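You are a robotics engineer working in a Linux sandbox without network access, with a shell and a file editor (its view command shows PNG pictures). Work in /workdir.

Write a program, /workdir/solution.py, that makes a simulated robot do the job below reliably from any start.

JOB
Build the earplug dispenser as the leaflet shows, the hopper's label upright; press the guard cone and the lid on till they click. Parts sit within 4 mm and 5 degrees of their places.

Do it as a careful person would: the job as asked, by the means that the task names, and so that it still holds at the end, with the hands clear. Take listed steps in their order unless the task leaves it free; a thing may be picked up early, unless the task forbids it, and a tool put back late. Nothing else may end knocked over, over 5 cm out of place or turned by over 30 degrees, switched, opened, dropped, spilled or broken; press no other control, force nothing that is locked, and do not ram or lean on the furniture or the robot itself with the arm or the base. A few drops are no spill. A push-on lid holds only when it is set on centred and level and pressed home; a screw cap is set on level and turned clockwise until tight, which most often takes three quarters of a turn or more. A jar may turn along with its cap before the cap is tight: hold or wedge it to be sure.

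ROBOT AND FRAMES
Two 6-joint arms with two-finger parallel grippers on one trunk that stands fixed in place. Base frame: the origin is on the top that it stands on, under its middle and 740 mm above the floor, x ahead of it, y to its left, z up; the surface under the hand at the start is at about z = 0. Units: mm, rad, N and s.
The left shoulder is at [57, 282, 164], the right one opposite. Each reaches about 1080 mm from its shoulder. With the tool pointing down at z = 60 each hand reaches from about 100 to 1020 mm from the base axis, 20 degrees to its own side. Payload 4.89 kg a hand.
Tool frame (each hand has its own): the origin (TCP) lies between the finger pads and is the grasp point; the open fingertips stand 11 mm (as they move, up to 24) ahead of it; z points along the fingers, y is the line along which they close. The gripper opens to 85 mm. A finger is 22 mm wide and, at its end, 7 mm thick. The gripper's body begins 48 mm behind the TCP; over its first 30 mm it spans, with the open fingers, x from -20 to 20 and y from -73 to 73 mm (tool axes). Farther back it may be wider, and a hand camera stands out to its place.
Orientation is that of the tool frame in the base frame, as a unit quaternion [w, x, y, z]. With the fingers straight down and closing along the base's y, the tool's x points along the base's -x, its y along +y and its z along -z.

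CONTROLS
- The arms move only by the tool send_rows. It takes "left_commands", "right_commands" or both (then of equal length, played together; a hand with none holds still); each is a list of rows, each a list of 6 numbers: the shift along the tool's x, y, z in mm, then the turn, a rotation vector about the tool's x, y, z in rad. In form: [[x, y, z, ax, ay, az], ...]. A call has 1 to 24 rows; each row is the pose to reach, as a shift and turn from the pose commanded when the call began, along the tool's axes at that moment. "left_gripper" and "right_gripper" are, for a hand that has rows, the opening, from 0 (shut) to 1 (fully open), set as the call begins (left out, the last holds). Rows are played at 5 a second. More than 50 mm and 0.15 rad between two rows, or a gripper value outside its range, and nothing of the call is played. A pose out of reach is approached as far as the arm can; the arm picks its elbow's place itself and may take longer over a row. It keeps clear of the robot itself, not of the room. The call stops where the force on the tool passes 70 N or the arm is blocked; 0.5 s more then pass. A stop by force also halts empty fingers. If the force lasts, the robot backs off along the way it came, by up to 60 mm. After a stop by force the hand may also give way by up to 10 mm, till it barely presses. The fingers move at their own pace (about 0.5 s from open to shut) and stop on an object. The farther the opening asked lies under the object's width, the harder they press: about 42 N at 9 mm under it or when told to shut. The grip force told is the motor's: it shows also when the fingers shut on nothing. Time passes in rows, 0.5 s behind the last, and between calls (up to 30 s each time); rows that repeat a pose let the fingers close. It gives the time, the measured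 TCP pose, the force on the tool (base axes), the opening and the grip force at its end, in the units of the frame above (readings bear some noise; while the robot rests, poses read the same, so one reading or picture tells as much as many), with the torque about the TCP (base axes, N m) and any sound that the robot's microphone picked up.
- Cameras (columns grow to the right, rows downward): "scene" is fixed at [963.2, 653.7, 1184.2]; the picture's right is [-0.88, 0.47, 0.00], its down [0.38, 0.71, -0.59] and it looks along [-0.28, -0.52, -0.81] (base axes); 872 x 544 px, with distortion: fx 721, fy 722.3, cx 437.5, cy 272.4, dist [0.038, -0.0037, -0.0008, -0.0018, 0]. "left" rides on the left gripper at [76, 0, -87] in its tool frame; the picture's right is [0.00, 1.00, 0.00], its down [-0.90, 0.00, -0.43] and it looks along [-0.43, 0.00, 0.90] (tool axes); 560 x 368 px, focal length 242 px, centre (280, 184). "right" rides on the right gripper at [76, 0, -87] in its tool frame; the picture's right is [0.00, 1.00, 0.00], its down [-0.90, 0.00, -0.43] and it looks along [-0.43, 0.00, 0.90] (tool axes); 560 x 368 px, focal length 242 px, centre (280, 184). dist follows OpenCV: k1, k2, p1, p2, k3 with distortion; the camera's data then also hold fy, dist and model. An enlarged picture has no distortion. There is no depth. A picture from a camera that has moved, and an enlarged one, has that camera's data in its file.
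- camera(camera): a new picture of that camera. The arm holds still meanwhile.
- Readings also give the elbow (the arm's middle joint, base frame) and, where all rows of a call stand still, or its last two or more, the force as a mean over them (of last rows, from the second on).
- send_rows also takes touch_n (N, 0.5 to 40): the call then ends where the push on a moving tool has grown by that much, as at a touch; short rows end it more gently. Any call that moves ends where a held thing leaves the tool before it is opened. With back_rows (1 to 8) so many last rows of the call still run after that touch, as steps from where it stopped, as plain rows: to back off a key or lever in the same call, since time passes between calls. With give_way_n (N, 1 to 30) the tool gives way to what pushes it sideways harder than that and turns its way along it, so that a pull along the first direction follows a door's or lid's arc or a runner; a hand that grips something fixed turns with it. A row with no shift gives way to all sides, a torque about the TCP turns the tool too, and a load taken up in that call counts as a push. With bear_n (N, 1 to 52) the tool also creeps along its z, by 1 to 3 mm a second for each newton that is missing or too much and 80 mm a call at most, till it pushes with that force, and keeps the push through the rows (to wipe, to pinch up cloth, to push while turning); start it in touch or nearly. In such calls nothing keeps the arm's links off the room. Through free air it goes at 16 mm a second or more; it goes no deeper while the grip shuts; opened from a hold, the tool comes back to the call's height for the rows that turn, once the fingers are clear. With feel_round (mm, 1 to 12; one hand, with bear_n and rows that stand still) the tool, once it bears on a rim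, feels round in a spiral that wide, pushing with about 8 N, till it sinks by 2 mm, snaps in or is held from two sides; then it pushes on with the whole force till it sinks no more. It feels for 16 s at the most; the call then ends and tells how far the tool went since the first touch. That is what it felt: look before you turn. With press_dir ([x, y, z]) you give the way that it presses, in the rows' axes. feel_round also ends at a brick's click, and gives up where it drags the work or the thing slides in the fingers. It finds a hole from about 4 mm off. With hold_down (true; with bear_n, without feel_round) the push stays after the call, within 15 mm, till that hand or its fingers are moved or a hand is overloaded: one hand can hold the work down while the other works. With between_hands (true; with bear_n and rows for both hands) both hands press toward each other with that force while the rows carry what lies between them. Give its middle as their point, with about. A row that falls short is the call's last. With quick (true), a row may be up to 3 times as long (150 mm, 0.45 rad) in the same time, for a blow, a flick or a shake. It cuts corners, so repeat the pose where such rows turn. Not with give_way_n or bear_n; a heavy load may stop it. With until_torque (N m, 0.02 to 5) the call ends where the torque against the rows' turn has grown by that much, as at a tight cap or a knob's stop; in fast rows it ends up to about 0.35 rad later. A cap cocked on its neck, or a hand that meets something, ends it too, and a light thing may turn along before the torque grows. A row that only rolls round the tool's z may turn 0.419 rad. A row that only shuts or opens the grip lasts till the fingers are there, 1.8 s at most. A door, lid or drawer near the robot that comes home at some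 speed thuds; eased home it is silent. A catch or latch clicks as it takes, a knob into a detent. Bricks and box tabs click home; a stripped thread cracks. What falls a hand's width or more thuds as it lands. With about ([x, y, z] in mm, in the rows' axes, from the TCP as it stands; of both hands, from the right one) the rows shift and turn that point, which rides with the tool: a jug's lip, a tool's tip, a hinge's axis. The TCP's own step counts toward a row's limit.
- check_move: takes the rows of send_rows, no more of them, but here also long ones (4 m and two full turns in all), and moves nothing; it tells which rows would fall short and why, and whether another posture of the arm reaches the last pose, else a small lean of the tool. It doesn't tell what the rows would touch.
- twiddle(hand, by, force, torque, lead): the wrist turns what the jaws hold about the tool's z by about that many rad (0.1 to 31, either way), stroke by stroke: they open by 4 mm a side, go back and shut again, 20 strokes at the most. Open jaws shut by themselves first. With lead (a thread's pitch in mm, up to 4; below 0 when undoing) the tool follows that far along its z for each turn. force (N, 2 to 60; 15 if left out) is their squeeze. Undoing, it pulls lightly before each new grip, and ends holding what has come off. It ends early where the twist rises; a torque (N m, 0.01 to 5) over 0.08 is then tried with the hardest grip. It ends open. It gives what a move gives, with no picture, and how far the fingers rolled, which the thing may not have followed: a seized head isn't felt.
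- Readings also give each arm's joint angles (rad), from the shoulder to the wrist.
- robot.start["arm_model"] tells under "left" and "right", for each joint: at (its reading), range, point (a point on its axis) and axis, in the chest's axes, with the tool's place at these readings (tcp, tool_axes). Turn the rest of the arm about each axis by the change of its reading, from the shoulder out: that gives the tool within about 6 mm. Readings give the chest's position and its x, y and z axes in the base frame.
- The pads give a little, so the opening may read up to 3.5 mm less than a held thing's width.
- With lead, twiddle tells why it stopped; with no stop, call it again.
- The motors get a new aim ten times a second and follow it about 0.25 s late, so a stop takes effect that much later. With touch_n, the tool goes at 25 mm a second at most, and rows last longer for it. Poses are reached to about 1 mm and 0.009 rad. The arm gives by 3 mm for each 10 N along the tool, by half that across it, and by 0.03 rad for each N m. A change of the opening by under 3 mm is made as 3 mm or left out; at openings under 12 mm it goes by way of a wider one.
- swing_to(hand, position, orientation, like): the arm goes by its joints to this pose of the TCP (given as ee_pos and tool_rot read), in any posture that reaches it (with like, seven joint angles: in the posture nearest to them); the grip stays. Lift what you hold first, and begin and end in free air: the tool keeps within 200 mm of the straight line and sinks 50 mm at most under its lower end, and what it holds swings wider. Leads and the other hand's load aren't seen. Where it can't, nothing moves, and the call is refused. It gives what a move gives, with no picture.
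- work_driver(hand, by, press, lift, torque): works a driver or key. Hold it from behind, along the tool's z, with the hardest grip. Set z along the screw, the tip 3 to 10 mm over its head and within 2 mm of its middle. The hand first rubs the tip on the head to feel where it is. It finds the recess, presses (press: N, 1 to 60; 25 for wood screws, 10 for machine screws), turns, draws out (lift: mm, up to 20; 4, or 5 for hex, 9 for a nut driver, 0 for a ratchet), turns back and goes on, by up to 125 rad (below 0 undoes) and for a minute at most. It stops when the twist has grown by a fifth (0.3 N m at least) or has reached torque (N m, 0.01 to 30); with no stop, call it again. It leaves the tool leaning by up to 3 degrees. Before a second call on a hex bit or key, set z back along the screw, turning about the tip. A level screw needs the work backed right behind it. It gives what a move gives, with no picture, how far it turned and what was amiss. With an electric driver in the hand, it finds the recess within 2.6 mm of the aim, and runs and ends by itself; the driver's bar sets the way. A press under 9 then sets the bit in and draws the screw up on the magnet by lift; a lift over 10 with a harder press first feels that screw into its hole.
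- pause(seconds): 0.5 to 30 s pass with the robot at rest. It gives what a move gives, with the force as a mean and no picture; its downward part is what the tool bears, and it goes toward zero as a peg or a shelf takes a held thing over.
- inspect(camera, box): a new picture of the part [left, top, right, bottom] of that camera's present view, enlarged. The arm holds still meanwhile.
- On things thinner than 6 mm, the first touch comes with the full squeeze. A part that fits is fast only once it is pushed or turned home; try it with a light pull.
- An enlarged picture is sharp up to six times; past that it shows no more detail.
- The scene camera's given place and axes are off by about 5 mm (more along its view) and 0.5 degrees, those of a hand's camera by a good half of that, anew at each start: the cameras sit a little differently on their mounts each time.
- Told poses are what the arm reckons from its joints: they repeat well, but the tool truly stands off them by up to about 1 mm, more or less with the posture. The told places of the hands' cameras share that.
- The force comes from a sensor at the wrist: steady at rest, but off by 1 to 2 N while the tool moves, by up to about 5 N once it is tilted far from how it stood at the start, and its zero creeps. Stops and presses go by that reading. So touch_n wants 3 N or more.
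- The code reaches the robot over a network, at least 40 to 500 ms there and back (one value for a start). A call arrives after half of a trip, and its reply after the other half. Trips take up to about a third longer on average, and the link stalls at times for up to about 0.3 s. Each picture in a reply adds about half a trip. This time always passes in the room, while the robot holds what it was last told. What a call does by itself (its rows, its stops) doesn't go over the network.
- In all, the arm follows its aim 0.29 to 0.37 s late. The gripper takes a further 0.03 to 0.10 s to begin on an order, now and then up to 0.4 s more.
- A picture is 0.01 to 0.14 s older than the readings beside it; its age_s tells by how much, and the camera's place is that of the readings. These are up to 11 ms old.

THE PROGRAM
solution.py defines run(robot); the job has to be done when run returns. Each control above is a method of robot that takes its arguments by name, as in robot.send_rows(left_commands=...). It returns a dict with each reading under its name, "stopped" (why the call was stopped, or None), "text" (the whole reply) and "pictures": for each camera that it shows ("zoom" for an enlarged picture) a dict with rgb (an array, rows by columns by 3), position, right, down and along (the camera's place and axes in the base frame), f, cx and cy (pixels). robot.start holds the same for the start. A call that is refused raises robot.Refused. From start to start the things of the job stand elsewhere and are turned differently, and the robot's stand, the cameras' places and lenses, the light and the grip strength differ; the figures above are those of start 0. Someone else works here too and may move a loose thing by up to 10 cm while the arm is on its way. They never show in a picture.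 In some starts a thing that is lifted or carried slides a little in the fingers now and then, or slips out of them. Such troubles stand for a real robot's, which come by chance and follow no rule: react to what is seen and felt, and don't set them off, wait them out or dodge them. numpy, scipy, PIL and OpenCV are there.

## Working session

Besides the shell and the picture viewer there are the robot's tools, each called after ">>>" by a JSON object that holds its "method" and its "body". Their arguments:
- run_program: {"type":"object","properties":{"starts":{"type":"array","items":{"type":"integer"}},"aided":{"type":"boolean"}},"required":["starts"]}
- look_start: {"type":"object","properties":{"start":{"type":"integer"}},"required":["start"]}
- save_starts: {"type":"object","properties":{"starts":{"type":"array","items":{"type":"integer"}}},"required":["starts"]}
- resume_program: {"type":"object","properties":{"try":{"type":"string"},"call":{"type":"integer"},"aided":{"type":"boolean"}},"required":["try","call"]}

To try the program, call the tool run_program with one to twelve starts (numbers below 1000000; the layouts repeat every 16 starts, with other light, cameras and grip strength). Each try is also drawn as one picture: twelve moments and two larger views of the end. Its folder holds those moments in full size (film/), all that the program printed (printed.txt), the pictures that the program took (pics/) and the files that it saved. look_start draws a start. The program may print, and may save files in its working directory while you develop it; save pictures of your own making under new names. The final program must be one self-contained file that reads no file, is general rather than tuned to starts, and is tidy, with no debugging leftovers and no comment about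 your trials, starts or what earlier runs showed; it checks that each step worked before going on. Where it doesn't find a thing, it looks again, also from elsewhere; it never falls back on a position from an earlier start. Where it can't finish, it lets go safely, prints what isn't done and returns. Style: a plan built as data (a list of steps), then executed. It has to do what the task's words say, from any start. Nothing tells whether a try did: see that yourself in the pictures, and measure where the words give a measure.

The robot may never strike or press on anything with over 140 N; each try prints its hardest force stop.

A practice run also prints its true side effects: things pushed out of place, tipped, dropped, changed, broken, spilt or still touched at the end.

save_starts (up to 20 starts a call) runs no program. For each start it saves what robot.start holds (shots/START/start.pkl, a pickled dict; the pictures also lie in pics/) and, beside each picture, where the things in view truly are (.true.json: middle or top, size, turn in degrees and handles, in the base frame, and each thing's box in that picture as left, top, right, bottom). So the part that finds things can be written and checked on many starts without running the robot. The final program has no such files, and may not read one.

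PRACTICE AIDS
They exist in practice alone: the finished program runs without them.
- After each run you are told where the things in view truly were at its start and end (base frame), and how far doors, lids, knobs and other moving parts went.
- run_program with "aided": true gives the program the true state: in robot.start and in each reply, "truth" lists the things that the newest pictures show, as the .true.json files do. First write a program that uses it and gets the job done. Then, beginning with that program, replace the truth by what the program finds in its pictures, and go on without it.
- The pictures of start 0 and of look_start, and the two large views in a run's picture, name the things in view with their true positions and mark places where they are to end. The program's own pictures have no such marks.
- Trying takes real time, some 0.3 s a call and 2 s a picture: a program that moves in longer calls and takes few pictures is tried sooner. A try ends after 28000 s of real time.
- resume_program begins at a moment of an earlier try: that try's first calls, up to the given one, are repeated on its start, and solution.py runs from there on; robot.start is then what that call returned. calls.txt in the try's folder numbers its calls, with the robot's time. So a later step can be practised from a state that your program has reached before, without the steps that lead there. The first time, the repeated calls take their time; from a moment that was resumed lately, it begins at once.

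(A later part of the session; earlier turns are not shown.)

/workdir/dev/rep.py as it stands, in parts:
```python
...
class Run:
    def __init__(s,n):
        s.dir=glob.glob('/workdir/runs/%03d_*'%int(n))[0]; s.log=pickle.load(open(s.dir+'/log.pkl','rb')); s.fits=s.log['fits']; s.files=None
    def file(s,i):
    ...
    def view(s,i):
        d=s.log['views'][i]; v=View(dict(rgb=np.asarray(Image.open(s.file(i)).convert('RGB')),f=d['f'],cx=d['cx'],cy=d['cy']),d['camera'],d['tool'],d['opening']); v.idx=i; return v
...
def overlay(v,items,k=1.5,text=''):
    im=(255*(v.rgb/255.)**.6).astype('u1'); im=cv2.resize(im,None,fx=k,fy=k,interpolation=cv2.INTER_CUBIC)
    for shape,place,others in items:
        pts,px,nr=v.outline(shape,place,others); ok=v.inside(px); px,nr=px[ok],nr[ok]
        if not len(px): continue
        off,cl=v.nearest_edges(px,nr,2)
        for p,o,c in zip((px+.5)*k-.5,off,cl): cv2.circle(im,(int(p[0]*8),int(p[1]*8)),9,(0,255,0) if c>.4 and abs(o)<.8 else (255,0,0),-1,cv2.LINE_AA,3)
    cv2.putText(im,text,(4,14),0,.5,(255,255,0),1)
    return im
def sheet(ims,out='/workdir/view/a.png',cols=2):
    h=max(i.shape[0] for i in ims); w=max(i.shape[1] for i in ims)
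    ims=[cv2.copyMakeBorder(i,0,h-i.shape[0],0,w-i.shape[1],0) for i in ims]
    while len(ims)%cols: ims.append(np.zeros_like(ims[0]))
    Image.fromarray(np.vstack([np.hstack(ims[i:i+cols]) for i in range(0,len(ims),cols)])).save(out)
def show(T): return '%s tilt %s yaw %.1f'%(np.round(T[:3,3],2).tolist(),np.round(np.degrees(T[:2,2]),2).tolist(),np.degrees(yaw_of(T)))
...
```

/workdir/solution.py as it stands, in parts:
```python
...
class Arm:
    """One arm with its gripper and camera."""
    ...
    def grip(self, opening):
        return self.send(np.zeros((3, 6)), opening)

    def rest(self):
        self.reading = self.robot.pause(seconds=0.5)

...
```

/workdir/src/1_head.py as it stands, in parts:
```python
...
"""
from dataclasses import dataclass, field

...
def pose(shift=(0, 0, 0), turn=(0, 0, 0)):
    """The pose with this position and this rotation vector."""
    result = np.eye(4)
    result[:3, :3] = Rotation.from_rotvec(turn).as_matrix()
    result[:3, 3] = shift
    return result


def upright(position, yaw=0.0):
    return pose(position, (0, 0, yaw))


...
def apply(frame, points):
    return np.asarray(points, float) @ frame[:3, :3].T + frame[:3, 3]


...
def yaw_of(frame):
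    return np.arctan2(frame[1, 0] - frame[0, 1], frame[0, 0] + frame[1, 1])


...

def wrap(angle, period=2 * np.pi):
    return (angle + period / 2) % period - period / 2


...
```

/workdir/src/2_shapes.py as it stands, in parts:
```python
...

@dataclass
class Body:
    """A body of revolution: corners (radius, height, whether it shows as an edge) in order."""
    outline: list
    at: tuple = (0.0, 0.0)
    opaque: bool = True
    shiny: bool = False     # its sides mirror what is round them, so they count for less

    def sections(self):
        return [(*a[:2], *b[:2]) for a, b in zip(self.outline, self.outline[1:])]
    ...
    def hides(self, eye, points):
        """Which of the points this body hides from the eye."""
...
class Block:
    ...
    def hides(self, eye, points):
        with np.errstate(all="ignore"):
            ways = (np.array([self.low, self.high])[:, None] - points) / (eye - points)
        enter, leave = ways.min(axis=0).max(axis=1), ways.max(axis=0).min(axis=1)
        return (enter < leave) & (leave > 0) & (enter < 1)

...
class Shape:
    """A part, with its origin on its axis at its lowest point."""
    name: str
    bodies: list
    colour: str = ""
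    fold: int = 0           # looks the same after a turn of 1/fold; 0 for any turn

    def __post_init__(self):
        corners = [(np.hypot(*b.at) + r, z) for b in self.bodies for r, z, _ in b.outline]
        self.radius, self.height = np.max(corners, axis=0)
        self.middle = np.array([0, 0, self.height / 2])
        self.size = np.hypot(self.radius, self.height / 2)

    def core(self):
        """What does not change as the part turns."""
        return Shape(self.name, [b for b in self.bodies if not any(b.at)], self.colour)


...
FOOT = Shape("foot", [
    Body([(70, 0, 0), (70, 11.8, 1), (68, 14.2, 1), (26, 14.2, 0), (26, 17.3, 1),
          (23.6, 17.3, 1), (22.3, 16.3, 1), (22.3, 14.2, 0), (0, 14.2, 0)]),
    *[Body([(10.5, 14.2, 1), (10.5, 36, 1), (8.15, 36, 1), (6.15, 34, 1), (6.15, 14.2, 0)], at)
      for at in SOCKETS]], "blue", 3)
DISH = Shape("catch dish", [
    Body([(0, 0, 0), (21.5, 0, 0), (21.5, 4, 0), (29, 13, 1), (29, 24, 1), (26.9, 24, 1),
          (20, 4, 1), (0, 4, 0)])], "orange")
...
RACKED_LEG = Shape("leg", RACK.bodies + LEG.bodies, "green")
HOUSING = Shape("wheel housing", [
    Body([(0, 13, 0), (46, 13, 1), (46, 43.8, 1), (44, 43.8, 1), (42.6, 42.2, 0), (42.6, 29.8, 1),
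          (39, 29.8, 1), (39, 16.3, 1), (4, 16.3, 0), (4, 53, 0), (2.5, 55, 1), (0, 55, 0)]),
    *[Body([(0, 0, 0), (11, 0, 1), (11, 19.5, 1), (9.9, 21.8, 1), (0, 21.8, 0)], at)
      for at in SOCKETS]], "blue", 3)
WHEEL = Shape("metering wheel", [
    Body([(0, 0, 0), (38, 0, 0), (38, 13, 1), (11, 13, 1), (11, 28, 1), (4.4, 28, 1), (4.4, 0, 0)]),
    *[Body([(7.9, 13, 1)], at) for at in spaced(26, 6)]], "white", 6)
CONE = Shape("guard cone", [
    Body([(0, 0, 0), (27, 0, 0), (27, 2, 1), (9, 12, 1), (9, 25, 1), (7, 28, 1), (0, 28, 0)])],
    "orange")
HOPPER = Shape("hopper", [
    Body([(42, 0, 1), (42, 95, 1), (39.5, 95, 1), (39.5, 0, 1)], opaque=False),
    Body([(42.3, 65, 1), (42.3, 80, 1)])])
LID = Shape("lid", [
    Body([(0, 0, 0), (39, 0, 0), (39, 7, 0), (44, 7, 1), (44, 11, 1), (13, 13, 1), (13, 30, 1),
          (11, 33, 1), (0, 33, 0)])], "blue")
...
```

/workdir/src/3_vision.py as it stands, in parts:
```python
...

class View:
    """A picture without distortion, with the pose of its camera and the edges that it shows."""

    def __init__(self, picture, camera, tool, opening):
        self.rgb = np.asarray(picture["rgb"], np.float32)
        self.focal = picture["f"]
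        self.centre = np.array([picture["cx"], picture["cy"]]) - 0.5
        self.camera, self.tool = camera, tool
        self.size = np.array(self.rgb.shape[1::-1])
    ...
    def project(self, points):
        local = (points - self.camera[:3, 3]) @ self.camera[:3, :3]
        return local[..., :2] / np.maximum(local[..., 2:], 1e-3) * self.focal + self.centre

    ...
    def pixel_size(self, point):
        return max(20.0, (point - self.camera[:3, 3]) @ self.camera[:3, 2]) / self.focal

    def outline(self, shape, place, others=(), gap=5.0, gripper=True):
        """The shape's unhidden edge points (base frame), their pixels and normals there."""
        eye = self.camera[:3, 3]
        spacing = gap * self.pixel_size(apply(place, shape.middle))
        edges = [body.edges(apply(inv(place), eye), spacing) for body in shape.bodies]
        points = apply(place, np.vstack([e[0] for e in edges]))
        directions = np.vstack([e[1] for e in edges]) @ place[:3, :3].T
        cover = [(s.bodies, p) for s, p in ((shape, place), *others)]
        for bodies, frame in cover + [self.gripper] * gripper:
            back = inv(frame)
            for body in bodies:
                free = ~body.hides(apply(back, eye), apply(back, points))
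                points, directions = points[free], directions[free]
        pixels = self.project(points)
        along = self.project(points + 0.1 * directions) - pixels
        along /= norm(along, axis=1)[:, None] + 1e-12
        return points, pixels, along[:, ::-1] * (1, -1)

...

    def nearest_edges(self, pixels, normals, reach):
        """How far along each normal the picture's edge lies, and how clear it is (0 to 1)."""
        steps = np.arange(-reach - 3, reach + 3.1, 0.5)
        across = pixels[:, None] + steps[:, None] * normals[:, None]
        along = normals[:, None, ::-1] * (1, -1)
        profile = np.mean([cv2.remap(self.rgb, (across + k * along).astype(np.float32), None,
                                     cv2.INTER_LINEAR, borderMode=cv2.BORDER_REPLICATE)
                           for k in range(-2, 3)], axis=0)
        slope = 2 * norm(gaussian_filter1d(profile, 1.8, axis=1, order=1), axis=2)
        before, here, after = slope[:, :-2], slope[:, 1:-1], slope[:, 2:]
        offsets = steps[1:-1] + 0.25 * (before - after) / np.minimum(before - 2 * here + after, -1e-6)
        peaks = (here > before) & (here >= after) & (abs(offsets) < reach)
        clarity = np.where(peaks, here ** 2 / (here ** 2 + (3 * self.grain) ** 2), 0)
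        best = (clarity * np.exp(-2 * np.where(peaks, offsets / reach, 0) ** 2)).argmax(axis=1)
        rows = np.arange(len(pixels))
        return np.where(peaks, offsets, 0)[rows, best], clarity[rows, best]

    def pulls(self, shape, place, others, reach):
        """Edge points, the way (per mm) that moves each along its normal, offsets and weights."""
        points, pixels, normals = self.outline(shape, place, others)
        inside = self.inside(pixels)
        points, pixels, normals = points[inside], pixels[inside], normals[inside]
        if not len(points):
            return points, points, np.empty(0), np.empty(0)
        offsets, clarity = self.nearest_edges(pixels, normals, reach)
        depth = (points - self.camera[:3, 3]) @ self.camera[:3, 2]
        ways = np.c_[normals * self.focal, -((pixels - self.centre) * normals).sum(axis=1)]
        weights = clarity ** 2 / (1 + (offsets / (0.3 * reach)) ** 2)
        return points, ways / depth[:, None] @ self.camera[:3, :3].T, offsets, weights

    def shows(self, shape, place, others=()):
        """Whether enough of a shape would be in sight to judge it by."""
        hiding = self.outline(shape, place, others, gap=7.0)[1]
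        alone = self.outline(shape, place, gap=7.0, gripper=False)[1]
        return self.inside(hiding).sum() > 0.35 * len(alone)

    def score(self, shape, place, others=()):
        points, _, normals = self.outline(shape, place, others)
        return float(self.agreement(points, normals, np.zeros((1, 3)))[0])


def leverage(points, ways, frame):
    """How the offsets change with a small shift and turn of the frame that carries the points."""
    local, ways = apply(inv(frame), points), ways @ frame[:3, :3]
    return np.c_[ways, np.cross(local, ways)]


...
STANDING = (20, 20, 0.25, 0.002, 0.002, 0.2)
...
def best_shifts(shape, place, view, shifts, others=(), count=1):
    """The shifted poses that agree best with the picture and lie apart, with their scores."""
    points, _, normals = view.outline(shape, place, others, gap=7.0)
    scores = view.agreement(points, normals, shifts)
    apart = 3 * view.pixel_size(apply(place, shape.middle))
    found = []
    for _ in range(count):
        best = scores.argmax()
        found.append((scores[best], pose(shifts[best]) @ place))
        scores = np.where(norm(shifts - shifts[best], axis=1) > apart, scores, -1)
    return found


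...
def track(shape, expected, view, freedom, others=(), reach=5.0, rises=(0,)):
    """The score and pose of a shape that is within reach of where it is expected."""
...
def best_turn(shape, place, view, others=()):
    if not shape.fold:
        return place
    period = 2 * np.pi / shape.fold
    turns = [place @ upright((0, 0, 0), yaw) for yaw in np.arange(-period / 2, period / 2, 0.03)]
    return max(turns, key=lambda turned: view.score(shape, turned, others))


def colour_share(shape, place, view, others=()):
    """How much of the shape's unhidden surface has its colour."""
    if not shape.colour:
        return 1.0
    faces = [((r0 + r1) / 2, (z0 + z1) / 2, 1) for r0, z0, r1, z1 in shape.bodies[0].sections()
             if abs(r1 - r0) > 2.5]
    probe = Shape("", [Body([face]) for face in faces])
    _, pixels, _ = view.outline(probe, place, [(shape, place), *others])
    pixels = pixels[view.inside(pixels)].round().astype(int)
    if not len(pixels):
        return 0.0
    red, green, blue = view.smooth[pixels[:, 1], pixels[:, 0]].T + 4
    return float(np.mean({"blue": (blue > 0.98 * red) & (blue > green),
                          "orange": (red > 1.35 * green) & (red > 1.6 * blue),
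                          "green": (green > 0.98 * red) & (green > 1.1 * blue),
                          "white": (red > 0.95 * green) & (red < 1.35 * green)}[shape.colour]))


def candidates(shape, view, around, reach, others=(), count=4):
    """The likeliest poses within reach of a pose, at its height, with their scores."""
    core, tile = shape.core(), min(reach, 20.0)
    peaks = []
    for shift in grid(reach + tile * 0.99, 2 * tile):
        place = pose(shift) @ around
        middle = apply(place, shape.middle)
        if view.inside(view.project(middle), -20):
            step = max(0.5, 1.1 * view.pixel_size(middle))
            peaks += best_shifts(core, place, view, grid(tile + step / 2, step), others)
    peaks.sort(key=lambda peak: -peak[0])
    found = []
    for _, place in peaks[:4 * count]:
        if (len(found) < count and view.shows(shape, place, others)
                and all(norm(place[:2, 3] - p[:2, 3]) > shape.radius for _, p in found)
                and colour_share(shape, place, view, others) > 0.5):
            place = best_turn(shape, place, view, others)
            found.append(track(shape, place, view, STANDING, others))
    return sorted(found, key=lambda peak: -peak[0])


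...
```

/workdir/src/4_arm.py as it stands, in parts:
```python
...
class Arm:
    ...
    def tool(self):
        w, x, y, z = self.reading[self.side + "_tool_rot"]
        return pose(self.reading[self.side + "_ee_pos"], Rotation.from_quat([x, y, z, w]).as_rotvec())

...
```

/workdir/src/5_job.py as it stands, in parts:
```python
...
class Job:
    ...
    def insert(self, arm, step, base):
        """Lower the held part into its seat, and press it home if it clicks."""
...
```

```bash
cd /workdir && for s in 17 22; do sed -n '/== catch dish/,/== leg/p' runs/010_start$s/printed.txt | cut -c1-170; done; grep -h "height over" runs/010_*/printed.txt | awk '{print $6}' | paste -sd' ' | fold -w 200; sed -n '/== metering/,/== guard/p' runs/010_start18/printed.txt | cut -c1-170
```

```text
   74 #21 == catch dish
   80 #23    v9 catch dish 0.86 [539.6, -318.6, 4.2] t[-0.0, 0.0] y-0.0 moved 7.0    TRUE [539, -317, 16] t0 y79
   88 #26    v10 catch dish 0.73 [539.4, -318.4, 4.0] t[0.0, 0.1] y-0.0 moved 0.4    TRUE [539, -317, 16] t0 y79
   93 #29    v11 held catch dish 0.73 [538.9, -318.2, 33.4] t[0.0, -0.2] y0.0 change [0.0, 0.2, -0.3] [-0.1, 0.0, -0.0]    TRUE [538, -317, 45] t0 y79
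  104 #33    v12 held catch dish 0.69 [629.3, -88.9, 52.4] t[-0.0, 0.1] y10.3 change [0.0, -0.0, -0.0] [0.0, 0.0, 0.0]    TRUE [629, -88, 64] t0 y89
  104 #34    v13 foot 0.64 [628.9, -88.3, 0.1] t[-0.0, 0.0] y40.3 moved 0.5    TRUE [628, -88, 18] t0 y41
  109 #36    v14 held catch dish 0.67 [629.2, -89.1, 23.2] t[-0.1, 0.1] y10.3 change [0.0, -0.0, -0.0] [-0.0, -0.0, 0.0]    TRUE [629, -89, 35] t0 y89
  113 #37    height over seat -0.1 [0.4, -0.4, -0.1] t[-0.1, 0.1] y0.0 F [0.0, 0.6, 0.6]
  115 #38       ~ true in-hand change [0.7, 2.6, -1.2] tilt 4 open 68.0 at [627.0, -85.0, 27.0]
  119 #41    v15 catch dish 0.78 [628.5, -85.0, 15.6] t[-0.3, -3.6] y10.3 moved 3.9    TRUE [627, -85, 27] t4 y89
  119 #41 == leg
   69 #21 == catch dish
   75 #23    v9 catch dish 0.86 [506.5, -147.9, 4.3] t[-0.0, -0.0] y-0.0 moved 5.8    TRUE [507, -148, 16] t0 y84
   82 #26    v10 catch dish 0.72 [506.8, -147.9, 4.5] t[0.0, -0.1] y0.0 moved 0.4    TRUE [507, -148, 16] t0 y84
   86 #29    v11 held catch dish 0.72 [506.3, -146.8, 34.9] t[0.4, -1.5] y0.1 change [0.3, -0.0, -0.7] [-1.3, 0.3, -0.1]    TRUE [507, -147, 46] t1 y84
   96 #33    v12 held catch dish 0.69 [471.3, 70.0, 52.1] t[0.2, 0.1] y-10.2 change [0.0, 0.0, -0.1] [0.0, 0.1, 0.0]    TRUE [472, 70, 64] t0 y74
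   96 #34    v13 foot 0.63 [471.2, 69.6, -0.0] t[-0.0, -0.0] y-40.4 moved 0.2    TRUE [471, 70, 18] t0 y80
  100 #36    v14 held catch dish 0.69 [471.4, 69.5, 23.2] t[-0.3, -0.1] y-10.6 change [-0.0, 0.0, 0.0] [-0.0, -0.1, -0.0]    TRUE [472, 70, 35] t1 y74
  104 #37    height over seat 0.5 [0.4, 0.1, 0.5] t[-0.2, -0.1] y-0.2 F [0.6, 1.0, 0.7]
  106 #38       ~ true in-hand change [0.8, -1.8, -1.3] tilt 3 open 68.4 at [471.0, 68.0, 27.0]
  109 #41    v15 catch dish 0.78 [470.9, 66.6, 15.8] t[-0.0, 3.4] y-10.6 moved 3.3    TRUE [471, 68, 27] t3 y75
  109 #41 == leg
-0.1 0.1 0.2 0.3 -0.0 -0.3 1.5 -0.1 -1.1 0.3 0.6 0.1 0.2 0.2 -0.3 1.3 -0.1 -1.0 0.2 0.2 0.5 0.2 0.0 -0.0 1.3 -0.0 -0.7 0.3 0.6 0.5 0.4 -0.0 0.3 1.6 -0.2 -0.0 0.1 -0.1 0.5 -0.0 0.0 0.0 1.6 0.5 -0.2 0.1
 -0.2 0.2 -0.0 1.0 0.2 0.5 0.0 0.2 0.7 0.2 -0.0 -0.3 1.6 -0.2 0.1 0.0 0.5 0.4 0.5 0.1 -0.3 1.6 -0.1 0.9
  312 #123 == metering wheel
  321 #126    v44 metering wheel 0.90 [585.0, 188.2, 4.2] t[0.0, 0.0] y19.8 moved 2.8    TRUE [585, 188, 18] t0 y80
metering wheel: it is no longer where it was
  337 #133    v45 metering wheel 0.08 [595.2, 187.6, 4.2] t[-0.0, 0.0] y18.9 moved 10.2    TRUE [600, 214, 18] t0 y80
  341 #135    v46 cands metering wheel [(0.82, [600, 214, 4]), (0.21, [468, 206, 4])]
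  349 #138    v47 metering wheel 0.89 [600.5, 214.2, 4.2] t[-0.0, 0.0] y20.0 moved 0.4    TRUE [600, 214, 18] t0 y80
  357 #141    v48 metering wheel 0.81 [600.4, 214.2, 4.3] t[0.0, 0.1] y20.0 moved 0.2    TRUE [600, 214, 18] t0 y80
  363 #144    v49 held metering wheel 0.75 [600.2, 214.7, 34.4] t[0.2, 0.0] y19.8 change [-0.2, 0.5, -0.0] [0.0, 0.2, 0.1]    TRUE [600, 215, 48] t0 y80
  371 #147    v50 held metering wheel 0.78 [574.4, -3.2, 178.2] t[-0.2, 0.2] y10.1 change [-0.0, 0.0, 0.0] [0.1, -0.1, 0.1]    TRUE [574, -4, 192] t0 y70
  371 #148    v51 wheel housing 0.69 [573.2, -2.8, 88.2] t[0.2, -0.1] y-49.9 moved 0.8    TRUE [563, 0, 116] t0 y70
  376 #150    v52 held metering wheel 0.74 [572.5, -2.3, 149.7] t[0.3, -0.1] y10.0 change [0.0, 0.0, -0.1] [0.0, 0.1, 0.1]    TRUE [572, -3, 164] t0 y70
  387 #152    height over seat -0.3 [0.3, -1.1, -0.3] t[-0.1, 0.2] y-0.0 F [-0.3, 0.3, 0.6]
  393 #156    v53 metering wheel 0.87 [573.2, -3.6, 104.5] t[-0.0, 0.1] y9.9 moved 0.6    TRUE [573, -4, 118] t0 y70
  393 #156 == guard cone
```

```bash
cd /workdir && cat dev/clear.py dev/clear2.py; python3 - <<'E'
import pickle,glob,numpy as np
np.set_printoptions(suppress=True)
for d in sorted(glob.glob('runs/010_*'))+['runs/009_start16']:
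    L=pickle.load(open(d+'/log.pkl','rb')); last=None; print(d)
    for i,v in enumerate(L['views']):
        t=[x for x in v['truth'] or [] if x['name']=='leaflet']
        if t and (last is None or np.linalg.norm(np.subtract(t[0]['centre'],last))>1.5):
            last=t[0]['centre']; print('   ',i,v['call'],last,t[0]['yaw'],t[0]['tilt'],v['tool'][:3,3].round())
E
```

```text
import numpy as np, json, pickle
from scipy.spatial.transform import Rotation as Rot
def ik(h,p):
    s=1 if h=='right' else -1
    d=np.array([p[0]-60,s*p[1]+420]); L=np.hypot(*d); q1=np.arctan2(d[1],d[0])-np.arcsin(133/L)
    r=np.sqrt(L*L-133**2)-100; z=p[2]+242-164; D=np.hypot(r,z)
    q2=np.arctan2(r,z)-np.arccos((425**2+D*D-392**2)/(2*425*D))
    u=np.array([np.cos(q1),np.sin(q1),0]); n=np.array([-np.sin(q1),np.cos(q1),0])
    a=np.array([60,-420,164])+138*n; b=a+425*(np.sin(q2)*u+[0,0,np.cos(q2)])
    a[1]*=s; b[1]*=s
    return q1,q2,a,b
def clear(h,p,lf):
    q1,q2,a,b=ik(h,p); y=np.radians(lf[2]); u=np.array([np.cos(y),np.sin(y),0]); n=np.array([np.sin(y),-np.cos(y),0])
    E=np.array([lf[0],lf[1],265])-38*n+np.linspace(-210,210,43)[:,None]*u
    A=a+np.linspace(0,1,44)[:,None]*(b-a)
    return np.linalg.norm(E[:,None]-A[None],axis=2).min()-55
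print(ik('right',[522.6,-204,293.6])[:2], ik('left',[660.8,273.7,250.3])[:2])
for i in range(16):
    T=json.load(open(f'shots/{i}/pics/000_scene.true.json'))['things']; d={t['name']:t for t in T}
    if i==14: lf=(237,-30,97)
    elif 'leaflet' not in d: continue
    else: lf=(*d['leaflet']['centre'][:2],d['leaflet']['yaw'])
    f=np.array(d['dispenser foot']['centre'],float); l=np.array(d['dispenser leg']['centre'],float)
    print(i,lf,f[:2],'R dish',round(clear('right',[*f[:2],40],lf)),'R leg',round(clear('right',[f[0]+56,f[1],95],lf)),'R legpick',round(clear('right',[*l[:2],85],lf)),'R look',round(clear('right',[f[0]+60,f[1],200],lf)),'L wheel',round(clear('left',[*f[:2],130],lf)),'L look',round(clear('left',[f[0]+60,f[1],200],lf)),'Lpick',round(clear('left',[*d['metering wheel']['centre'][:2],35],lf)))
print()
def worst(h,p,tilt):
    t=np.radians(tilt); s=1 if h=='right' else -1
    q=np.array([p[0]-242*np.sin(t),p[1],p[2]-242*(1-np.cos(t))])
    return min(clear(h,q,(187,s*cy,90+s*dy)) for cy in(-105,-70,-30) for dy in (-11,11))-2
for nm,p in (('leg',(652,-260,80)),('leg',(613,-438,80)),('leg',(634,-380,80)),('leg',(590,-173,80)),('dish',(567,-243,25)),('dishplace',(630,-90,40)),('legplace',(686,-90,90)),('housing',(630,-90,140)),('wheel',(620,-250,38)),('cone',(600,-350,38)),('hopper',(516,-306,100)),('look',(650,-300,200)),('look',(650,-300,300))):
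    print(nm,p,[round(worst('right',p,t)) for t in (0,10,15,20,25,30,35)])
import numpy as np, json
exec(open('dev/clear.py').read().split("print(ik")[0])
def ik2(h,p,zdir):
    s=1 if h=='right' else -1
    p=np.array(p,float)*[1,s,1]; zd=np.array(zdir)*[1,s,1]
    w=p-242*zd
    d=w[:2]-[60,-420]; L=np.hypot(*d); q1=np.arctan2(d[1],d[0])-np.arcsin(133/L)
    u=np.array([np.cos(q1),np.sin(q1),0]); n=np.array([-np.sin(q1),np.cos(q1),0])
    k=np.cross(zd,n); k/=np.linalg.norm(k); k*=np.sign(k@u)
    w1=w-100*k-[60,-420,164]; r=w1@u; z=w1[2]; D=np.hypot(r,z)
    q2=np.arctan2(r,z)-np.arccos((425**2+D*D-392**2)/(2*425*D))
    a=np.array([60,-420,164])+138*n; b=a+425*(np.sin(q2)*u+[0,0,np.cos(q2)])
    a[1]*=s; b[1]*=s
    return q1,q2,a,b
def cl(h,p,zd,lf):
    q1,q2,a,b=ik2(h,p,zd); y=np.radians(lf[2]); u=np.array([np.cos(y),np.sin(y),0]); n=np.array([np.sin(y),-np.cos(y),0])
    E=np.array([lf[0],lf[1],265])-38*n+np.linspace(-210,210,43)[:,None]*u
    A=a+np.linspace(0,1,44)[:,None]*(b-a)
    return np.linalg.norm(E[:,None]-A[None],axis=2).min()-57
def zd(t,az): t,az=np.radians([t,az]); return [np.sin(t)*np.cos(az),np.sin(t)*np.sin(az),-np.cos(t)]
print(ik2('right',[480.3,-70.1,301.5],zd(60,180))[:2])
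for nm,p,lf in (('3',(613,-438,80),(195,-71,80)),('3',(606,-318,80),(195,-71,80)),('3 dish',(521,-305,25),(195,-71,80)),('3 hous',(466,-411,50),(195,-71,80)),('1',(597,-468,80),(216,-62,80)),('1 place',(680,-88,90),(216,-62,80)),('6 wheel',(577,-286,35),(189,-37,81)),('6 cone',(520,-385,35),(189,-37,81))):
    print(nm,p,'vertical',round(cl('right',p,zd(0,0),lf)))
    for t in (15,30,45): print('   tilt',t,[(az,round(cl('right',p,zd(t,az),lf))) for az in (0,-30,-60,-90,-120,-180,90,45)])
runs/010_start17
    0 2 [216.0, -62.0, 133.0] 80.0 0 [490. 290. 300.]
    9 23 [221.0, -65.0, 133.0] 81.0 0 [ 548. -318.  134.]
    10 26 [225.0, -66.0, 133.0] 83.0 0 [ 539. -318.   34.]
    19 54 [244.0, -77.0, 133.0] 88.0 0 [593. -45. 152.]
runs/010_start18
    0 2 [222.0, -94.0, 133.0] 90.0 0 [490. 290. 300.]
runs/010_start19
    0 2 [195.0, -71.0, 133.0] 80.0 0 [490. 290. 300.]
    1 4 [199.0, -73.0, 133.0] 81.0 0 [ 490. -290.  300.]
    3 10 [205.0, -76.0, 133.0] 83.0 0 [531. -98. 199.]
    9 23 [208.0, -77.0, 133.0] 84.0 0 [ 517. -308.  135.]
    10 26 [212.0, -79.0, 133.0] 85.0 0 [ 521. -306.   34.]
    19 54 [215.0, -80.0, 133.0] 86.0 0 [534. -38. 152.]
    26 74 [230.0, -87.0, 133.0] 90.0 0 [ 486. -122.  152.]
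runs/010_start20
    0 2 [206.0, 94.0, 133.0] 95.0 0 [490. 290. 300.]
    55 159 [209.0, 95.0, 133.0] 94.0 0 [589. 327. 140.]
    56 162 [216.0, 97.0, 133.0] 92.0 0 [590. 330.  42.]
    63 183 [221.0, 100.0, 133.0] 91.0 0 [473. 412.  93.]
runs/010_start21
    0 2 [219.0, 49.0, 133.0] 91.0 0 [490. 290. 300.]
runs/010_start22
    0 2 [189.0, 37.0, 133.0] 99.0 0 [490. 290. 300.]
    2 7 [196.0, 37.0, 133.0] 97.0 0 [490.  -0. 300.]
    44 121 [215.0, 42.0, 133.0] 93.0 0 [457. 276. 140.]
    64 178 [217.0, 43.0, 133.0] 92.0 0 [471.  68. 216.]
runs/010_start23
    1 4 [213.0, -100.0, 133.0] 80.0 0 [ 490. -290.  300.]
    17 47 [219.0, -102.0, 133.0] 81.0 0 [ 616. -259.   85.]
    24 67 [230.0, -108.0, 133.0] 85.0 0 [ 593. -377.   85.]
runs/010_start24
    0 2 [214.0, 47.0, 133.0] 97.0 0 [490. 290. 300.]
runs/009_start16
    0 2 [189.0, -82.0, 133.0] 87.0 0 [490. 290. 300.]
    19 55 [207.0, -90.0, 133.0] 92.0 0 [523.  26. 156.]
```

```bash
cd /workdir && python3 - <<'E'
import pickle
s=pickle.load(open('shots/3/start.pkl','rb'))
import json
for k,v in s['arm_model'].items():
    print(k, json.dumps(v,default=lambda o:o.tolist()))
E
python3 dev/clear.py | head -18 | cut -c1-170; python3 dev/clear2.py | head -12
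```

```text
left {"at": [0.23387, 0.08482, 0.0, 1.6907, 1.77657, 1.56957, 0.23457], "range": [[-2.96706, 2.96706], [-1.65806, 1.95477], [0.0, 0.0], [0.03491, 2.86234], [-1.15192, 4.76475], [-2.96706, 2.96706], [-3.05433, 3.05433]], "point": [[60.0, 420.0, 0.0], [28.0, 285.8, 0.0], [28.0, 285.8, 0.0], [93.4, 404.9, 423.5], [466.8, 315.9, 343.9], [437.3, 192.4, 343.9], [534.7, 169.0, 244.0]], "axis": [[0.0, 0.0, -1.0], [0.2318, 0.9728, 0.0], [0.0, 0.0, 0.0], [0.2318, 0.9728, 0.0], [-0.2318, -0.9728, 0.0], [0.9728, -0.2318, 0.0012], [-0.0009, 0.0014, 1.0]], "slides": [false, false, false, false, false, false, false], "tcp": [534.8, 168.8, 101.9], "tool_axes": [[-1.0, -0.0007, -0.0009], [-0.0007, 1.0, -0.0014], [0.0009, -0.0014, -1.0]]}
right {"at": [0.18134, -0.53372, 0.0, 2.11167, 1.57708, 1.57062, 0.18151], "range": [[-2.96706, 2.96706], [-1.65806, 1.95477], [0.0, 0.0], [0.03491, 2.86234], [-1.15192, 4.76475], [-2.96706, 2.96706], [-3.05433, 3.05433]], "point": [[60.0, -420.0, 0.0], [35.1, -284.3, 0.0], [35.1, -284.3, 0.0], [-153.9, -452.1, 365.9], [231.6, -381.4, 363.1], [208.7, -256.5, 363.1], [307.0, -238.4, 263.0]], "axis": [[0.0, 0.0, 1.0], [-0.1804, 0.9836, 0.0], [0.0, 0.0, 0.0], [-0.1804, 0.9836, 0.0], [0.1804, -0.9836, 0.0], [-0.9836, -0.1804, 0.0009], [-0.001, 0.0, -1.0]], "slides": [false, false, false, false, false, false, false], "tcp": [306.9, -238.4, 121.0], "tool_axes": [[-1.0, 0.0001, 0.001], [0.0001, 1.0, 0.0], [-0.001, 0.0, -1.0]]}
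(np.float64(0.1732932193981669), np.float64(0.01074473493723993)) (np.float64(0.022079590583296255), np.float64(0.2862701933296913))
0 (189.0, -82.0, 87.0) [502. -23.] R dish 41 R leg 34 R legpick 5 R look 46 L wheel 137 L look 125 Lpick 113
1 (216.0, -62.0, 80.0) [628. -88.] R dish -1 R leg -9 R legpick -15 R look 2 L wheel 88 L look 60 Lpick 105
3 (195.0, -71.0, 80.0) [534. -94.] R dish 8 R leg 2 R legpick -31 R look 15 L wheel 123 L look 106 Lpick 111
4 (206.0, 94.0, 95.0) [604.  29.] R dish 97 R leg 89 R legpick 132 R look 103 L wheel 35 L look 21 Lpick 8
5 (219.0, 49.0, 91.0) [505. -35.] R dish 112 R leg 107 R legpick 92 R look 124 L wheel 91 L look 79 Lpick 39
6 (189.0, 37.0, 99.0) [471.  70.] R dish 106 R leg 99 R legpick 89 R look 117 L wheel 53 L look 43 Lpick -7
7 (213.0, -100.0, 80.0) [523. -30.] R dish 37 R leg 30 R legpick -7 R look 41 L wheel 170 L look 156 Lpick 142
8 (214.0, 47.0, 97.0) [545.   8.] R dish 103 R leg 95 R legpick 98 R look 113 L wheel 54 L look 42 Lpick 5
9 (215.0, -15.0, 98.0) [608. -22.] R dish 63 R leg 53 R legpick 62 R look 67 L wheel 51 L look 36 Lpick 51
10 (224.0, -101.0, 83.0) [595. -38.] R dish 32 R leg 24 R legpick 18 R look 36 L wheel 138 L look 120 Lpick 140
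11 (210.0, 22.0, 91.0) [526. -32.] R dish 84 R leg 78 R legpick 66 R look 94 L wheel 80 L look 66 Lpick 30
12 (230.0, -71.0, 82.0) [505.  12.] R dish 62 R leg 54 R legpick 22 R look 66 L wheel 173 L look 160 Lpick 124
13 (199.0, -21.0, 79.0) [523. -95.] R dish 29 R leg 25 R legpick 11 R look 38 L wheel 112 L look 95 Lpick 80
14 (237, -30, 97) [513. -45.] R dish 114 R leg 107 R legpick 64 R look 124 L wheel 110 L look 96 Lpick 74

leg (652, -260, 80) [-44, -36, -33, -30, -27, -25, -24]
leg (613, -438, 80) [-40, -45, -47, -48, -48, -48, -47]
(np.float64(0.32141070663087723), np.float64(0.6712421895712226))
3 (613, -438, 80) vertical -31
   tilt 15 [(0, -31), (-30, -35), (-60, -37), (-90, -38), (-120, -38), (-180, -27), (90, -18), (45, -23)]
   tilt 30 [(0, -26), (-30, -36), (-60, -38), (-90, -39), (-120, -42), (-180, -19), (90, -2), (45, -8)]
   tilt 45 [(0, -10), (-30, -36), (-60, -42), (-90, -41), (-120, -45), (-180, -7), (90, 13), (45, 10)]
3 (606, -318, 80) vertical -34
   tilt 15 [(0, -30), (-30, -25), (-60, -24), (-90, -27), (-120, -33), (-180, -41), (90, -38), (45, -36)]
   tilt 30 [(0, -33), (-30, -21), (-60, -16), (-90, -22), (-120, -36), (-180, -40), (90, -30), (45, -34)]
   tilt 45 [(0, -41), (-30, -28), (-60, -15), (-90, -21), (-120, -44), (-180, -27), (90, -15), (45, -20)]
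3 dish (521, -305, 25) vertical -27
   tilt 15 [(0, -26), (-30, -19), (-60, -15), (-90, -17), (-120, -23), (-180, -35), (90, -36), (45, -34)]
   tilt 30 [(0, -36), (-30, -20), (-60, -8), (-90, -11), (-120, -24), (-180, -44), (90, -30), (45, -32)]
```

```bash
cd /workdir && cat src/[1-4]*.py > solution.py && cat >> solution.py <<'E'
def tr(a,tag): print(tag,a.position,a.opening,a.force,[(t['name'][-4:],t['centre'],t['tilt']) for t in a.reading['truth'] if t['name'][-4:] in('dish','foot')])
def run(robot):
    robot.start.setdefault('pictures',{})
    robot.start['pictures']['right']=robot.camera(camera='right')['pictures']['right']
    a=Arm(robot,'right'); a.rest(); tr(a,'start')
    for o in (61,64,68,72):
        a.grip(o); tr(a,o); robot.camera(camera='right')
E
sed -n 34,42p runs/010_start17/calls.txt
```

```text
34 106.0 s inspect
35 108.8 s send_rows
36 109.1 s inspect
37 113.3 s send_rows
38 115.2 s send_rows
39 116.9 s send_rows
40 118.6 s send_rows
41 119.0 s inspect
42 120.6 s send_rows
```

>>> {"method": "resume_program", "body": {"try": "010_start17", "call": 37, "aided": true}}

```text
start 17: the program ran to its end; ended at 124 s after 10 calls; force stops 0; side effects: none; picture: runs/011_start17/film.png
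truly, at the start (base frame, mm): dispenser foot middle [628.0, -88.0, 18.0], turned 41.0 degrees; dispenser leg middle [597.0, -468.0, 49.0], turned 79.0 degrees; dispenser leg middle [608.0, -409.0, 49.0], turned 79.0 degrees; dispenser leg middle [619.0, -350.0, 49.0], turned 79.0 degrees; catch dish middle [539.0, -317.0, 16.0], turned 79.0 degrees; wheel housing middle [451.0, -404.0, 32.0], turned 79.0 degrees; metering wheel middle [621.0, 146.0, 18.0], turned 90.0 degrees; clear hopper middle [487.0, 254.0, 52.0], turned 90.0 degrees; guard cone middle [586.0, 256.0, 18.0], turned 63.0 degrees; hopper lid middle [501.0, 146.0, 21.0], turned 90.0 degrees; hopper tray middle [552.0, 202.0, 6.0], turned 90.0 degrees; leg tray middle [527.0, -378.0, 12.0], turned 79.0 degrees; leaflet middle [216.0, -62.0, 133.0], turned 80.0 degrees
truly, at the end (base frame, mm): dispenser foot middle [628.0, -88.0, 18.0], turned 41.0 degrees; dispenser leg middle [597.0, -468.0, 49.0], turned 79.0 degrees; dispenser leg middle [608.0, -409.0, 49.0], turned 79.0 degrees; dispenser leg middle [619.0, -350.0, 49.0], turned 79.0 degrees; catch dish middle [628.0, -87.0, 26.0], turned 89.0 degrees; wheel housing middle [451.0, -404.0, 32.0], turned 79.0 degrees; metering wheel middle [621.0, 146.0, 18.0], turned 90.0 degrees; clear hopper middle [487.0, 254.0, 52.0], turned 90.0 degrees; guard cone middle [586.0, 256.0, 18.0], turned 63.0 degrees; hopper lid middle [501.0, 146.0, 21.0], turned 90.0 degrees; hopper tray middle [552.0, 202.0, 6.0], turned 90.0 degrees; leg tray middle [527.0, -378.0, 12.0], turned 79.0 degrees; leaflet middle [225.0, -66.0, 133.0], turned 83.0 degrees
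start [629.  -88.2  45.3] 56.7 [-0.1  0.4  0.4] [('foot', [628.0, -88.0, 18.0], 0), ('dish', [628.0, -88.0, 26.0], 0)]
61 [629.  -88.3  45.3] 60.8 [0.1 0.4 0.5] [('foot', [628.0, -88.0, 18.0], 0), ('dish', [628.0, -87.0, 26.0], 0)]
64 [629.  -88.3  45.3] 64.0 [-0.1  0.5  0.3] [('foot', [628.0, -88.0, 18.0], 0), ('dish', [628.0, -87.0, 26.0], 0)]
68 [629.  -88.3  45.3] 68.0 [0.1 0.4 0.5] [('foot', [628.0, -88.0, 18.0], 0), ('dish', [628.0, -87.0, 26.0], 0)]
72 [629.  -88.2  45.3] 72.1 [0.  0.4 0.3] [('foot', [628.0, -88.0, 18.0], 0), ('dish', [628.0, -87.0, 26.0], 0)]
```

```bash
cd /workdir && grep -E "v[01] cands (wheel h|hopper|lid)" runs/010_start22/printed.txt; sed -i "s#s.dir=glob.glob('/workdir/runs/%03d_\*'%int(n))\[0\]#s.dir=glob.glob('/workdir/runs/%03d_start%s'%(int(str(n).split(':')[0]),(str(n)+':*').split(':')[1]))[0]#" dev/rep.py; cat > dev/t2.py <<'E'
import sys; sys.path.insert(0,'dev')
from rep import *
r=Run('10:22'); v=r.view(1); p=upright((437,-243,4),np.radians(84))
s,q=track(HOUSING,p,v,STANDING,reach=10); print(s,show(q),colour_share(HOUSING,q,v),v.shows(HOUSING,q))
ims=[overlay(v,[(HOUSING,q,[])],1.7)]
r=Run('10:21'); v=r.view(0); s,q=track(HOPPER,upright((500,331,4)),v,STANDING,reach=10); print(s,show(q)); ims.append(overlay(v,[(HOPPER,q,[])],1.7))
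sheet(ims)
E
python3 dev/t2.py
```

```text
    5 #4    v0 cands wheel housing [(0.26, [459, 265, 4])]
    5 #4    v0 cands hopper [(0.48, [430, 373, 4]), (0.34, [458, 266, 4]), (0.24, [581, 287, 4])]
    5 #4    v1 cands hopper [(0.43, [436, -257, 4]), (0.23, [715, -114, 4])]
    5 #4    v0 cands lid [(0.81, [459, 269, 4])]
0.6063782296944927 [438.05, -248.23, 4.02] tilt [0.0, -0.0] yaw 84.5 0.21818181818181817 True
0.392934866743964 [499.27, 328.17, 4.0] tilt [-0.0, -0.0] yaw 0.0
```

View /workdir/view/a.png

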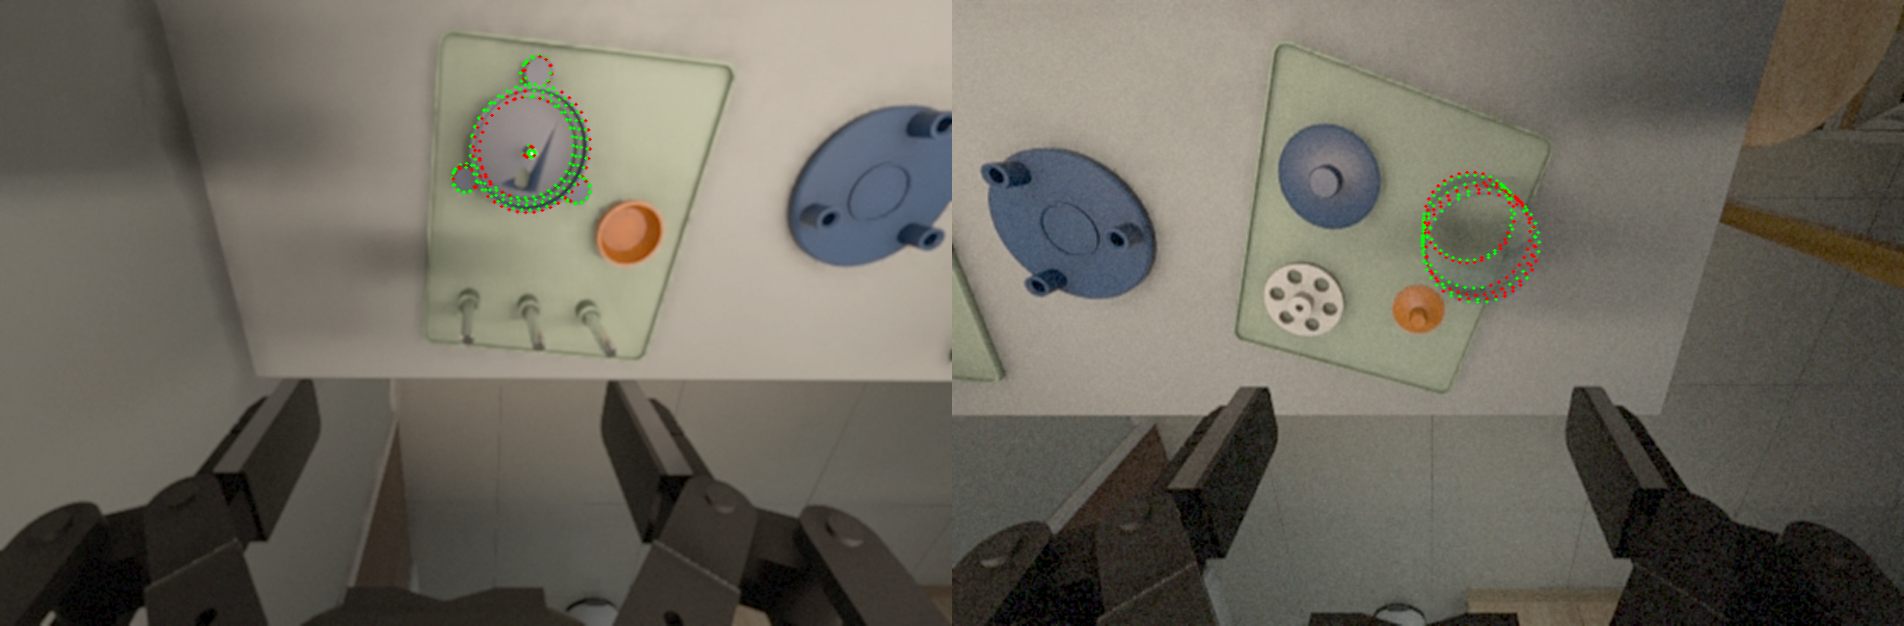

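```bash
cd /workdir && python3 - <<'E'
import re
s=open('src/1_head.py').read()
s=s.replace('from dataclasses import dataclass, field','from dataclasses import dataclass')
s=s.replace('from scipy.spatial.transform','from scipy.optimize import linear_sum_assignment\nfrom scipy.spatial.transform')
s=s.replace('''def wrap(angle, period=2 * np.pi):
    return (angle + period / 2) % period - period / 2
''','''def footing(frame):
    """The upright pose on the table under a pose."""
    return upright((*frame[:2, 3], 0), yaw_of(frame))


def apart(a, b):
    """The horizontal distance between two poses."""
    return norm(a[:2, 3] - b[:2, 3])
''')
open('src/1_head.py','w').write(s)
s=open('src/2_shapes.py').read()
s=s.replace('    colour: str = ""\n','').replace(', self.colour)',')')
s=re.sub(r',\s*"(blue|orange|green|white)"','',s)
open('src/2_shapes.py','w').write(s)
s=open('src/3_vision.py').read()
a=s.index('    def outline('); b=s.index('    def nearest_edges(')
s=s[:a]+'''    def outline(self, shape, place, others=(), gap=5.0):
        """The edges that a shape would show here, with other (shape, pose) pairs in the way."""
        eye = self.camera[:3, 3]
        spacing = gap * self.pixel_size(apply(place, shape.middle))
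        edges = [body.edges(apply(inv(place), eye), spacing) for body in shape.bodies]
        points = apply(place, np.vstack([e[0] for e in edges]))
        directions = np.vstack([e[1] for e in edges]) @ place[:3, :3].T
        counts = []
        for bodies, frame in [(shape.bodies, place), *((s.bodies, p) for s, p in others), self.gripper]:
            back = inv(frame)
            for body in bodies:
                free = ~body.hides(apply(back, eye), apply(back, points))
                points, directions = points[free], directions[free]
            counts.append(len(points))
        pixels = self.project(points)
        along = self.project(points + 0.1 * directions) - pixels
        along /= norm(along, axis=1)[:, None] + 1e-12
        return Outline(points, pixels, along[:, ::-1] * (1, -1), counts[0])

    def agreement(self, outline, shifts):
        """For each shift of an outline, how well the picture's edges run along it (0 to 1)."""
        if len(outline.points) < 8:
            return np.zeros(len(shifts))
        pixels = self.project(outline.points + shifts[:, None]).clip(-9, 9999).astype(np.float32)
        seen = cv2.remap(self.edge_field, pixels, None, cv2.INTER_LINEAR)
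        nx, ny = outline.normals.T
        fewest = max(0.6 * len(outline.points), 0.4 * outline.whole)
        return ((seen * np.c_[nx * nx - ny * ny, 2 * nx * ny]).sum(axis=(1, 2))
                / np.maximum(self.inside(pixels).sum(axis=1), fewest))

'''+s[b:]
s=s.replace('''        points, pixels, normals = self.outline(shape, place, others)
        inside = self.inside(pixels)
        points, pixels, normals = points[inside], pixels[inside], normals[inside]
''','''        outline = self.outline(shape, place, others)
        inside = self.inside(outline.pixels)
        points, pixels, normals = outline.points[inside], outline.pixels[inside], outline.normals[inside]
''')
a=s.index('    def shows('); b=s.index('def leverage(')
s=s[:a]+'''    def score(self, shape, place, others=()):
        return float(self.agreement(self.outline(shape, place, others), np.zeros((1, 3)))[0])


'''+s[b:]
s=s.replace('''    points, _, normals = view.outline(shape, place, others, gap=7.0)
    scores = view.agreement(points, normals, shifts)
    apart = 3 * view.pixel_size(apply(place, shape.middle))
''','''    scores = view.agreement(view.outline(shape, place, others, gap=7.0), shifts)
    spread = 3 * view.pixel_size(apply(place, shape.middle))
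''').replace('axis=1) > apart, scores','axis=1) > spread, scores')
a=s.index('def colour_share('); b=s.index('def candidates(')
s=s[:a]+s[b:]
s=s.replace('''        if (len(found) < count and view.shows(shape, place, others)
                and all(norm(place[:2, 3] - p[:2, 3]) > shape.radius for _, p in found)
                and colour_share(shape, place, view, others) > 0.5):
            place = best_turn(shape, place, view, others)
            found.append(track(shape, place, view, STANDING, others))
''','''        if len(found) < count and all(apart(place, other) > 20 for _, other in found):
            found.append(track(shape, best_turn(shape, place, view, others), view, STANDING, others))
''')
s=s.replace('''class View:''','''@dataclass
class Outline:
    points: np.ndarray      # in the base frame
    pixels: np.ndarray
    normals: np.ndarray     # in the picture
    whole: int              # how many points there would be with nothing in the way


class View:''')
open('src/3_vision.py','w').write(s)
s=open('dev/rep.py').read()
s=s.replace("pts,px,nr=v.outline(shape,place,others); ok","o=v.outline(shape,place,others); px,nr=o.pixels,o.normals; ok")
open('dev/rep.py','w').write(s)
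E
cat > dev/t2.py <<'E'
import sys,time; sys.path.insert(0,'dev')
from rep import *
names={'catch dish':DISH,'dispenser leg':RACKED_LEG,'wheel housing':HOUSING,'metering wheel':WHEEL,'guard cone':CONE,'clear hopper':HOPPER,'hopper lid':LID,'dispenser foot':FOOT}
for n in ['9:16']+['10:%d'%i for i in range(17,25)]:
    r=Run(n); vs=[r.view(0),r.view(1)]; T=json.load(open('shots/%d/pics/000_scene.true.json'%(int(n[-2:])%16)))['things']; out=[]; t0=time.time()
    for nm,sh in names.items():
        if sh is FOOT: continue
        f=[c for v in vs for c in candidates(sh,v,upright((540,v.tool[1,3],4)),180)]
        near=lambda p,same: any(norm(p[:2,3]-t['centre'][:2])<(22 if same else 45) for t in T if t['name'] in names and (t['name']==nm)==same)
        tr=[round(s,2) for s,p in f if near(p,True)]; cr=max([s for s,p in f if near(p,False) and not near(p,True)],default=0); fa=max([s for s,p in f if not near(p,True) and not near(p,False)],default=0)
        out.append('%s %s x%.2f f%.2f'%(nm.split()[-1],tr,cr,fa))
    print(n,'; '.join(out),round(time.time()-t0))
E
python3 dev/t2.py
```

```text
9:16 dish [0.78] x0.35 f0.22; leg [0.55, 0.51, 0.48] x0.30 f0.25; housing [0.53] x0.26 f0.26; wheel [0.72] x0.19 f0.22; cone [0.49] x0.37 f0.29; hopper [0.52] x0.40 f0.32; lid [0.83] x0.36 f0.21 14
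10:17 dish [0.63] x0.37 f0.29; leg [0.57, 0.53, 0.52] x0.26 f0.32; housing [0.65] x0.25 f0.21; wheel [0.67] x0.23 f0.18; cone [0.54] x0.31 f0.26; hopper [0.55] x0.34 f0.29; lid [0.71] x0.39 f0.19 15
10:18 dish [0.78] x0.33 f0.27; leg [0.54, 0.53, 0.52] x0.28 f0.36; housing [0.58] x0.27 f0.13; wheel [0.7] x0.21 f0.14; cone [0.61] x0.36 f0.34; hopper [0.51] x0.33 f0.21; lid [0.83] x0.42 f0.23 16
10:19 dish [0.76] x0.37 f0.24; leg [0.61, 0.59, 0.58] x0.25 f0.37; housing [0.69] x0.26 f0.19; wheel [0.65] x0.25 f0.14; cone [0.59] x0.31 f0.32; hopper [0.56] x0.37 f0.23; lid [0.66] x0.47 f0.27 17
10:20 dish [0.66] x0.38 f0.00; leg [0.54, 0.54, 0.52] x0.33 f0.34; housing [0.55] x0.24 f0.15; wheel [0.74] x0.20 f0.14; cone [0.62] x0.39 f0.28; hopper [0.45] x0.33 f0.19; lid [0.83] x0.39 f0.22 15
10:21 dish [0.67] x0.33 f0.00; leg [0.57, 0.57, 0.51] x0.25 f0.40; housing [0.63] x0.23 f0.17; wheel [0.68] x0.25 f0.14; cone [0.62] x0.33 f0.28; hopper [0.39] x0.49 f0.19; lid [0.81] x0.50 f0.21 16
10:22 dish [0.62] x0.39 f0.25; leg [0.54, 0.48, 0.45] x0.34 f0.24; housing [0.6, 0.18] x0.26 f0.15; wheel [0.73] x0.23 f0.22; cone [0.67] x0.39 f0.30; hopper [0.48] x0.43 f0.22; lid [0.81] x0.54 f0.00 14
10:23 dish [0.63] x0.37 f0.00; leg [0.54, 0.52, 0.51] x0.28 f0.37; housing [0.62] x0.26 f0.18; wheel [0.72] x0.22 f0.17; cone [0.59] x0.37 f0.22; hopper [0.54] x0.43 f0.21; lid [0.79] x0.45 f0.19 15
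10:24 dish [0.64] x0.34 f0.23; leg [0.57, 0.55, 0.5] x0.32 f0.33; housing [0.57] x0.25 f0.16; wheel [0.64] x0.19 f0.14; cone [0.58] x0.34 f0.23; hopper [0.53] x0.44 f0.22; lid [0.78] x0.43 f0.00 14
```

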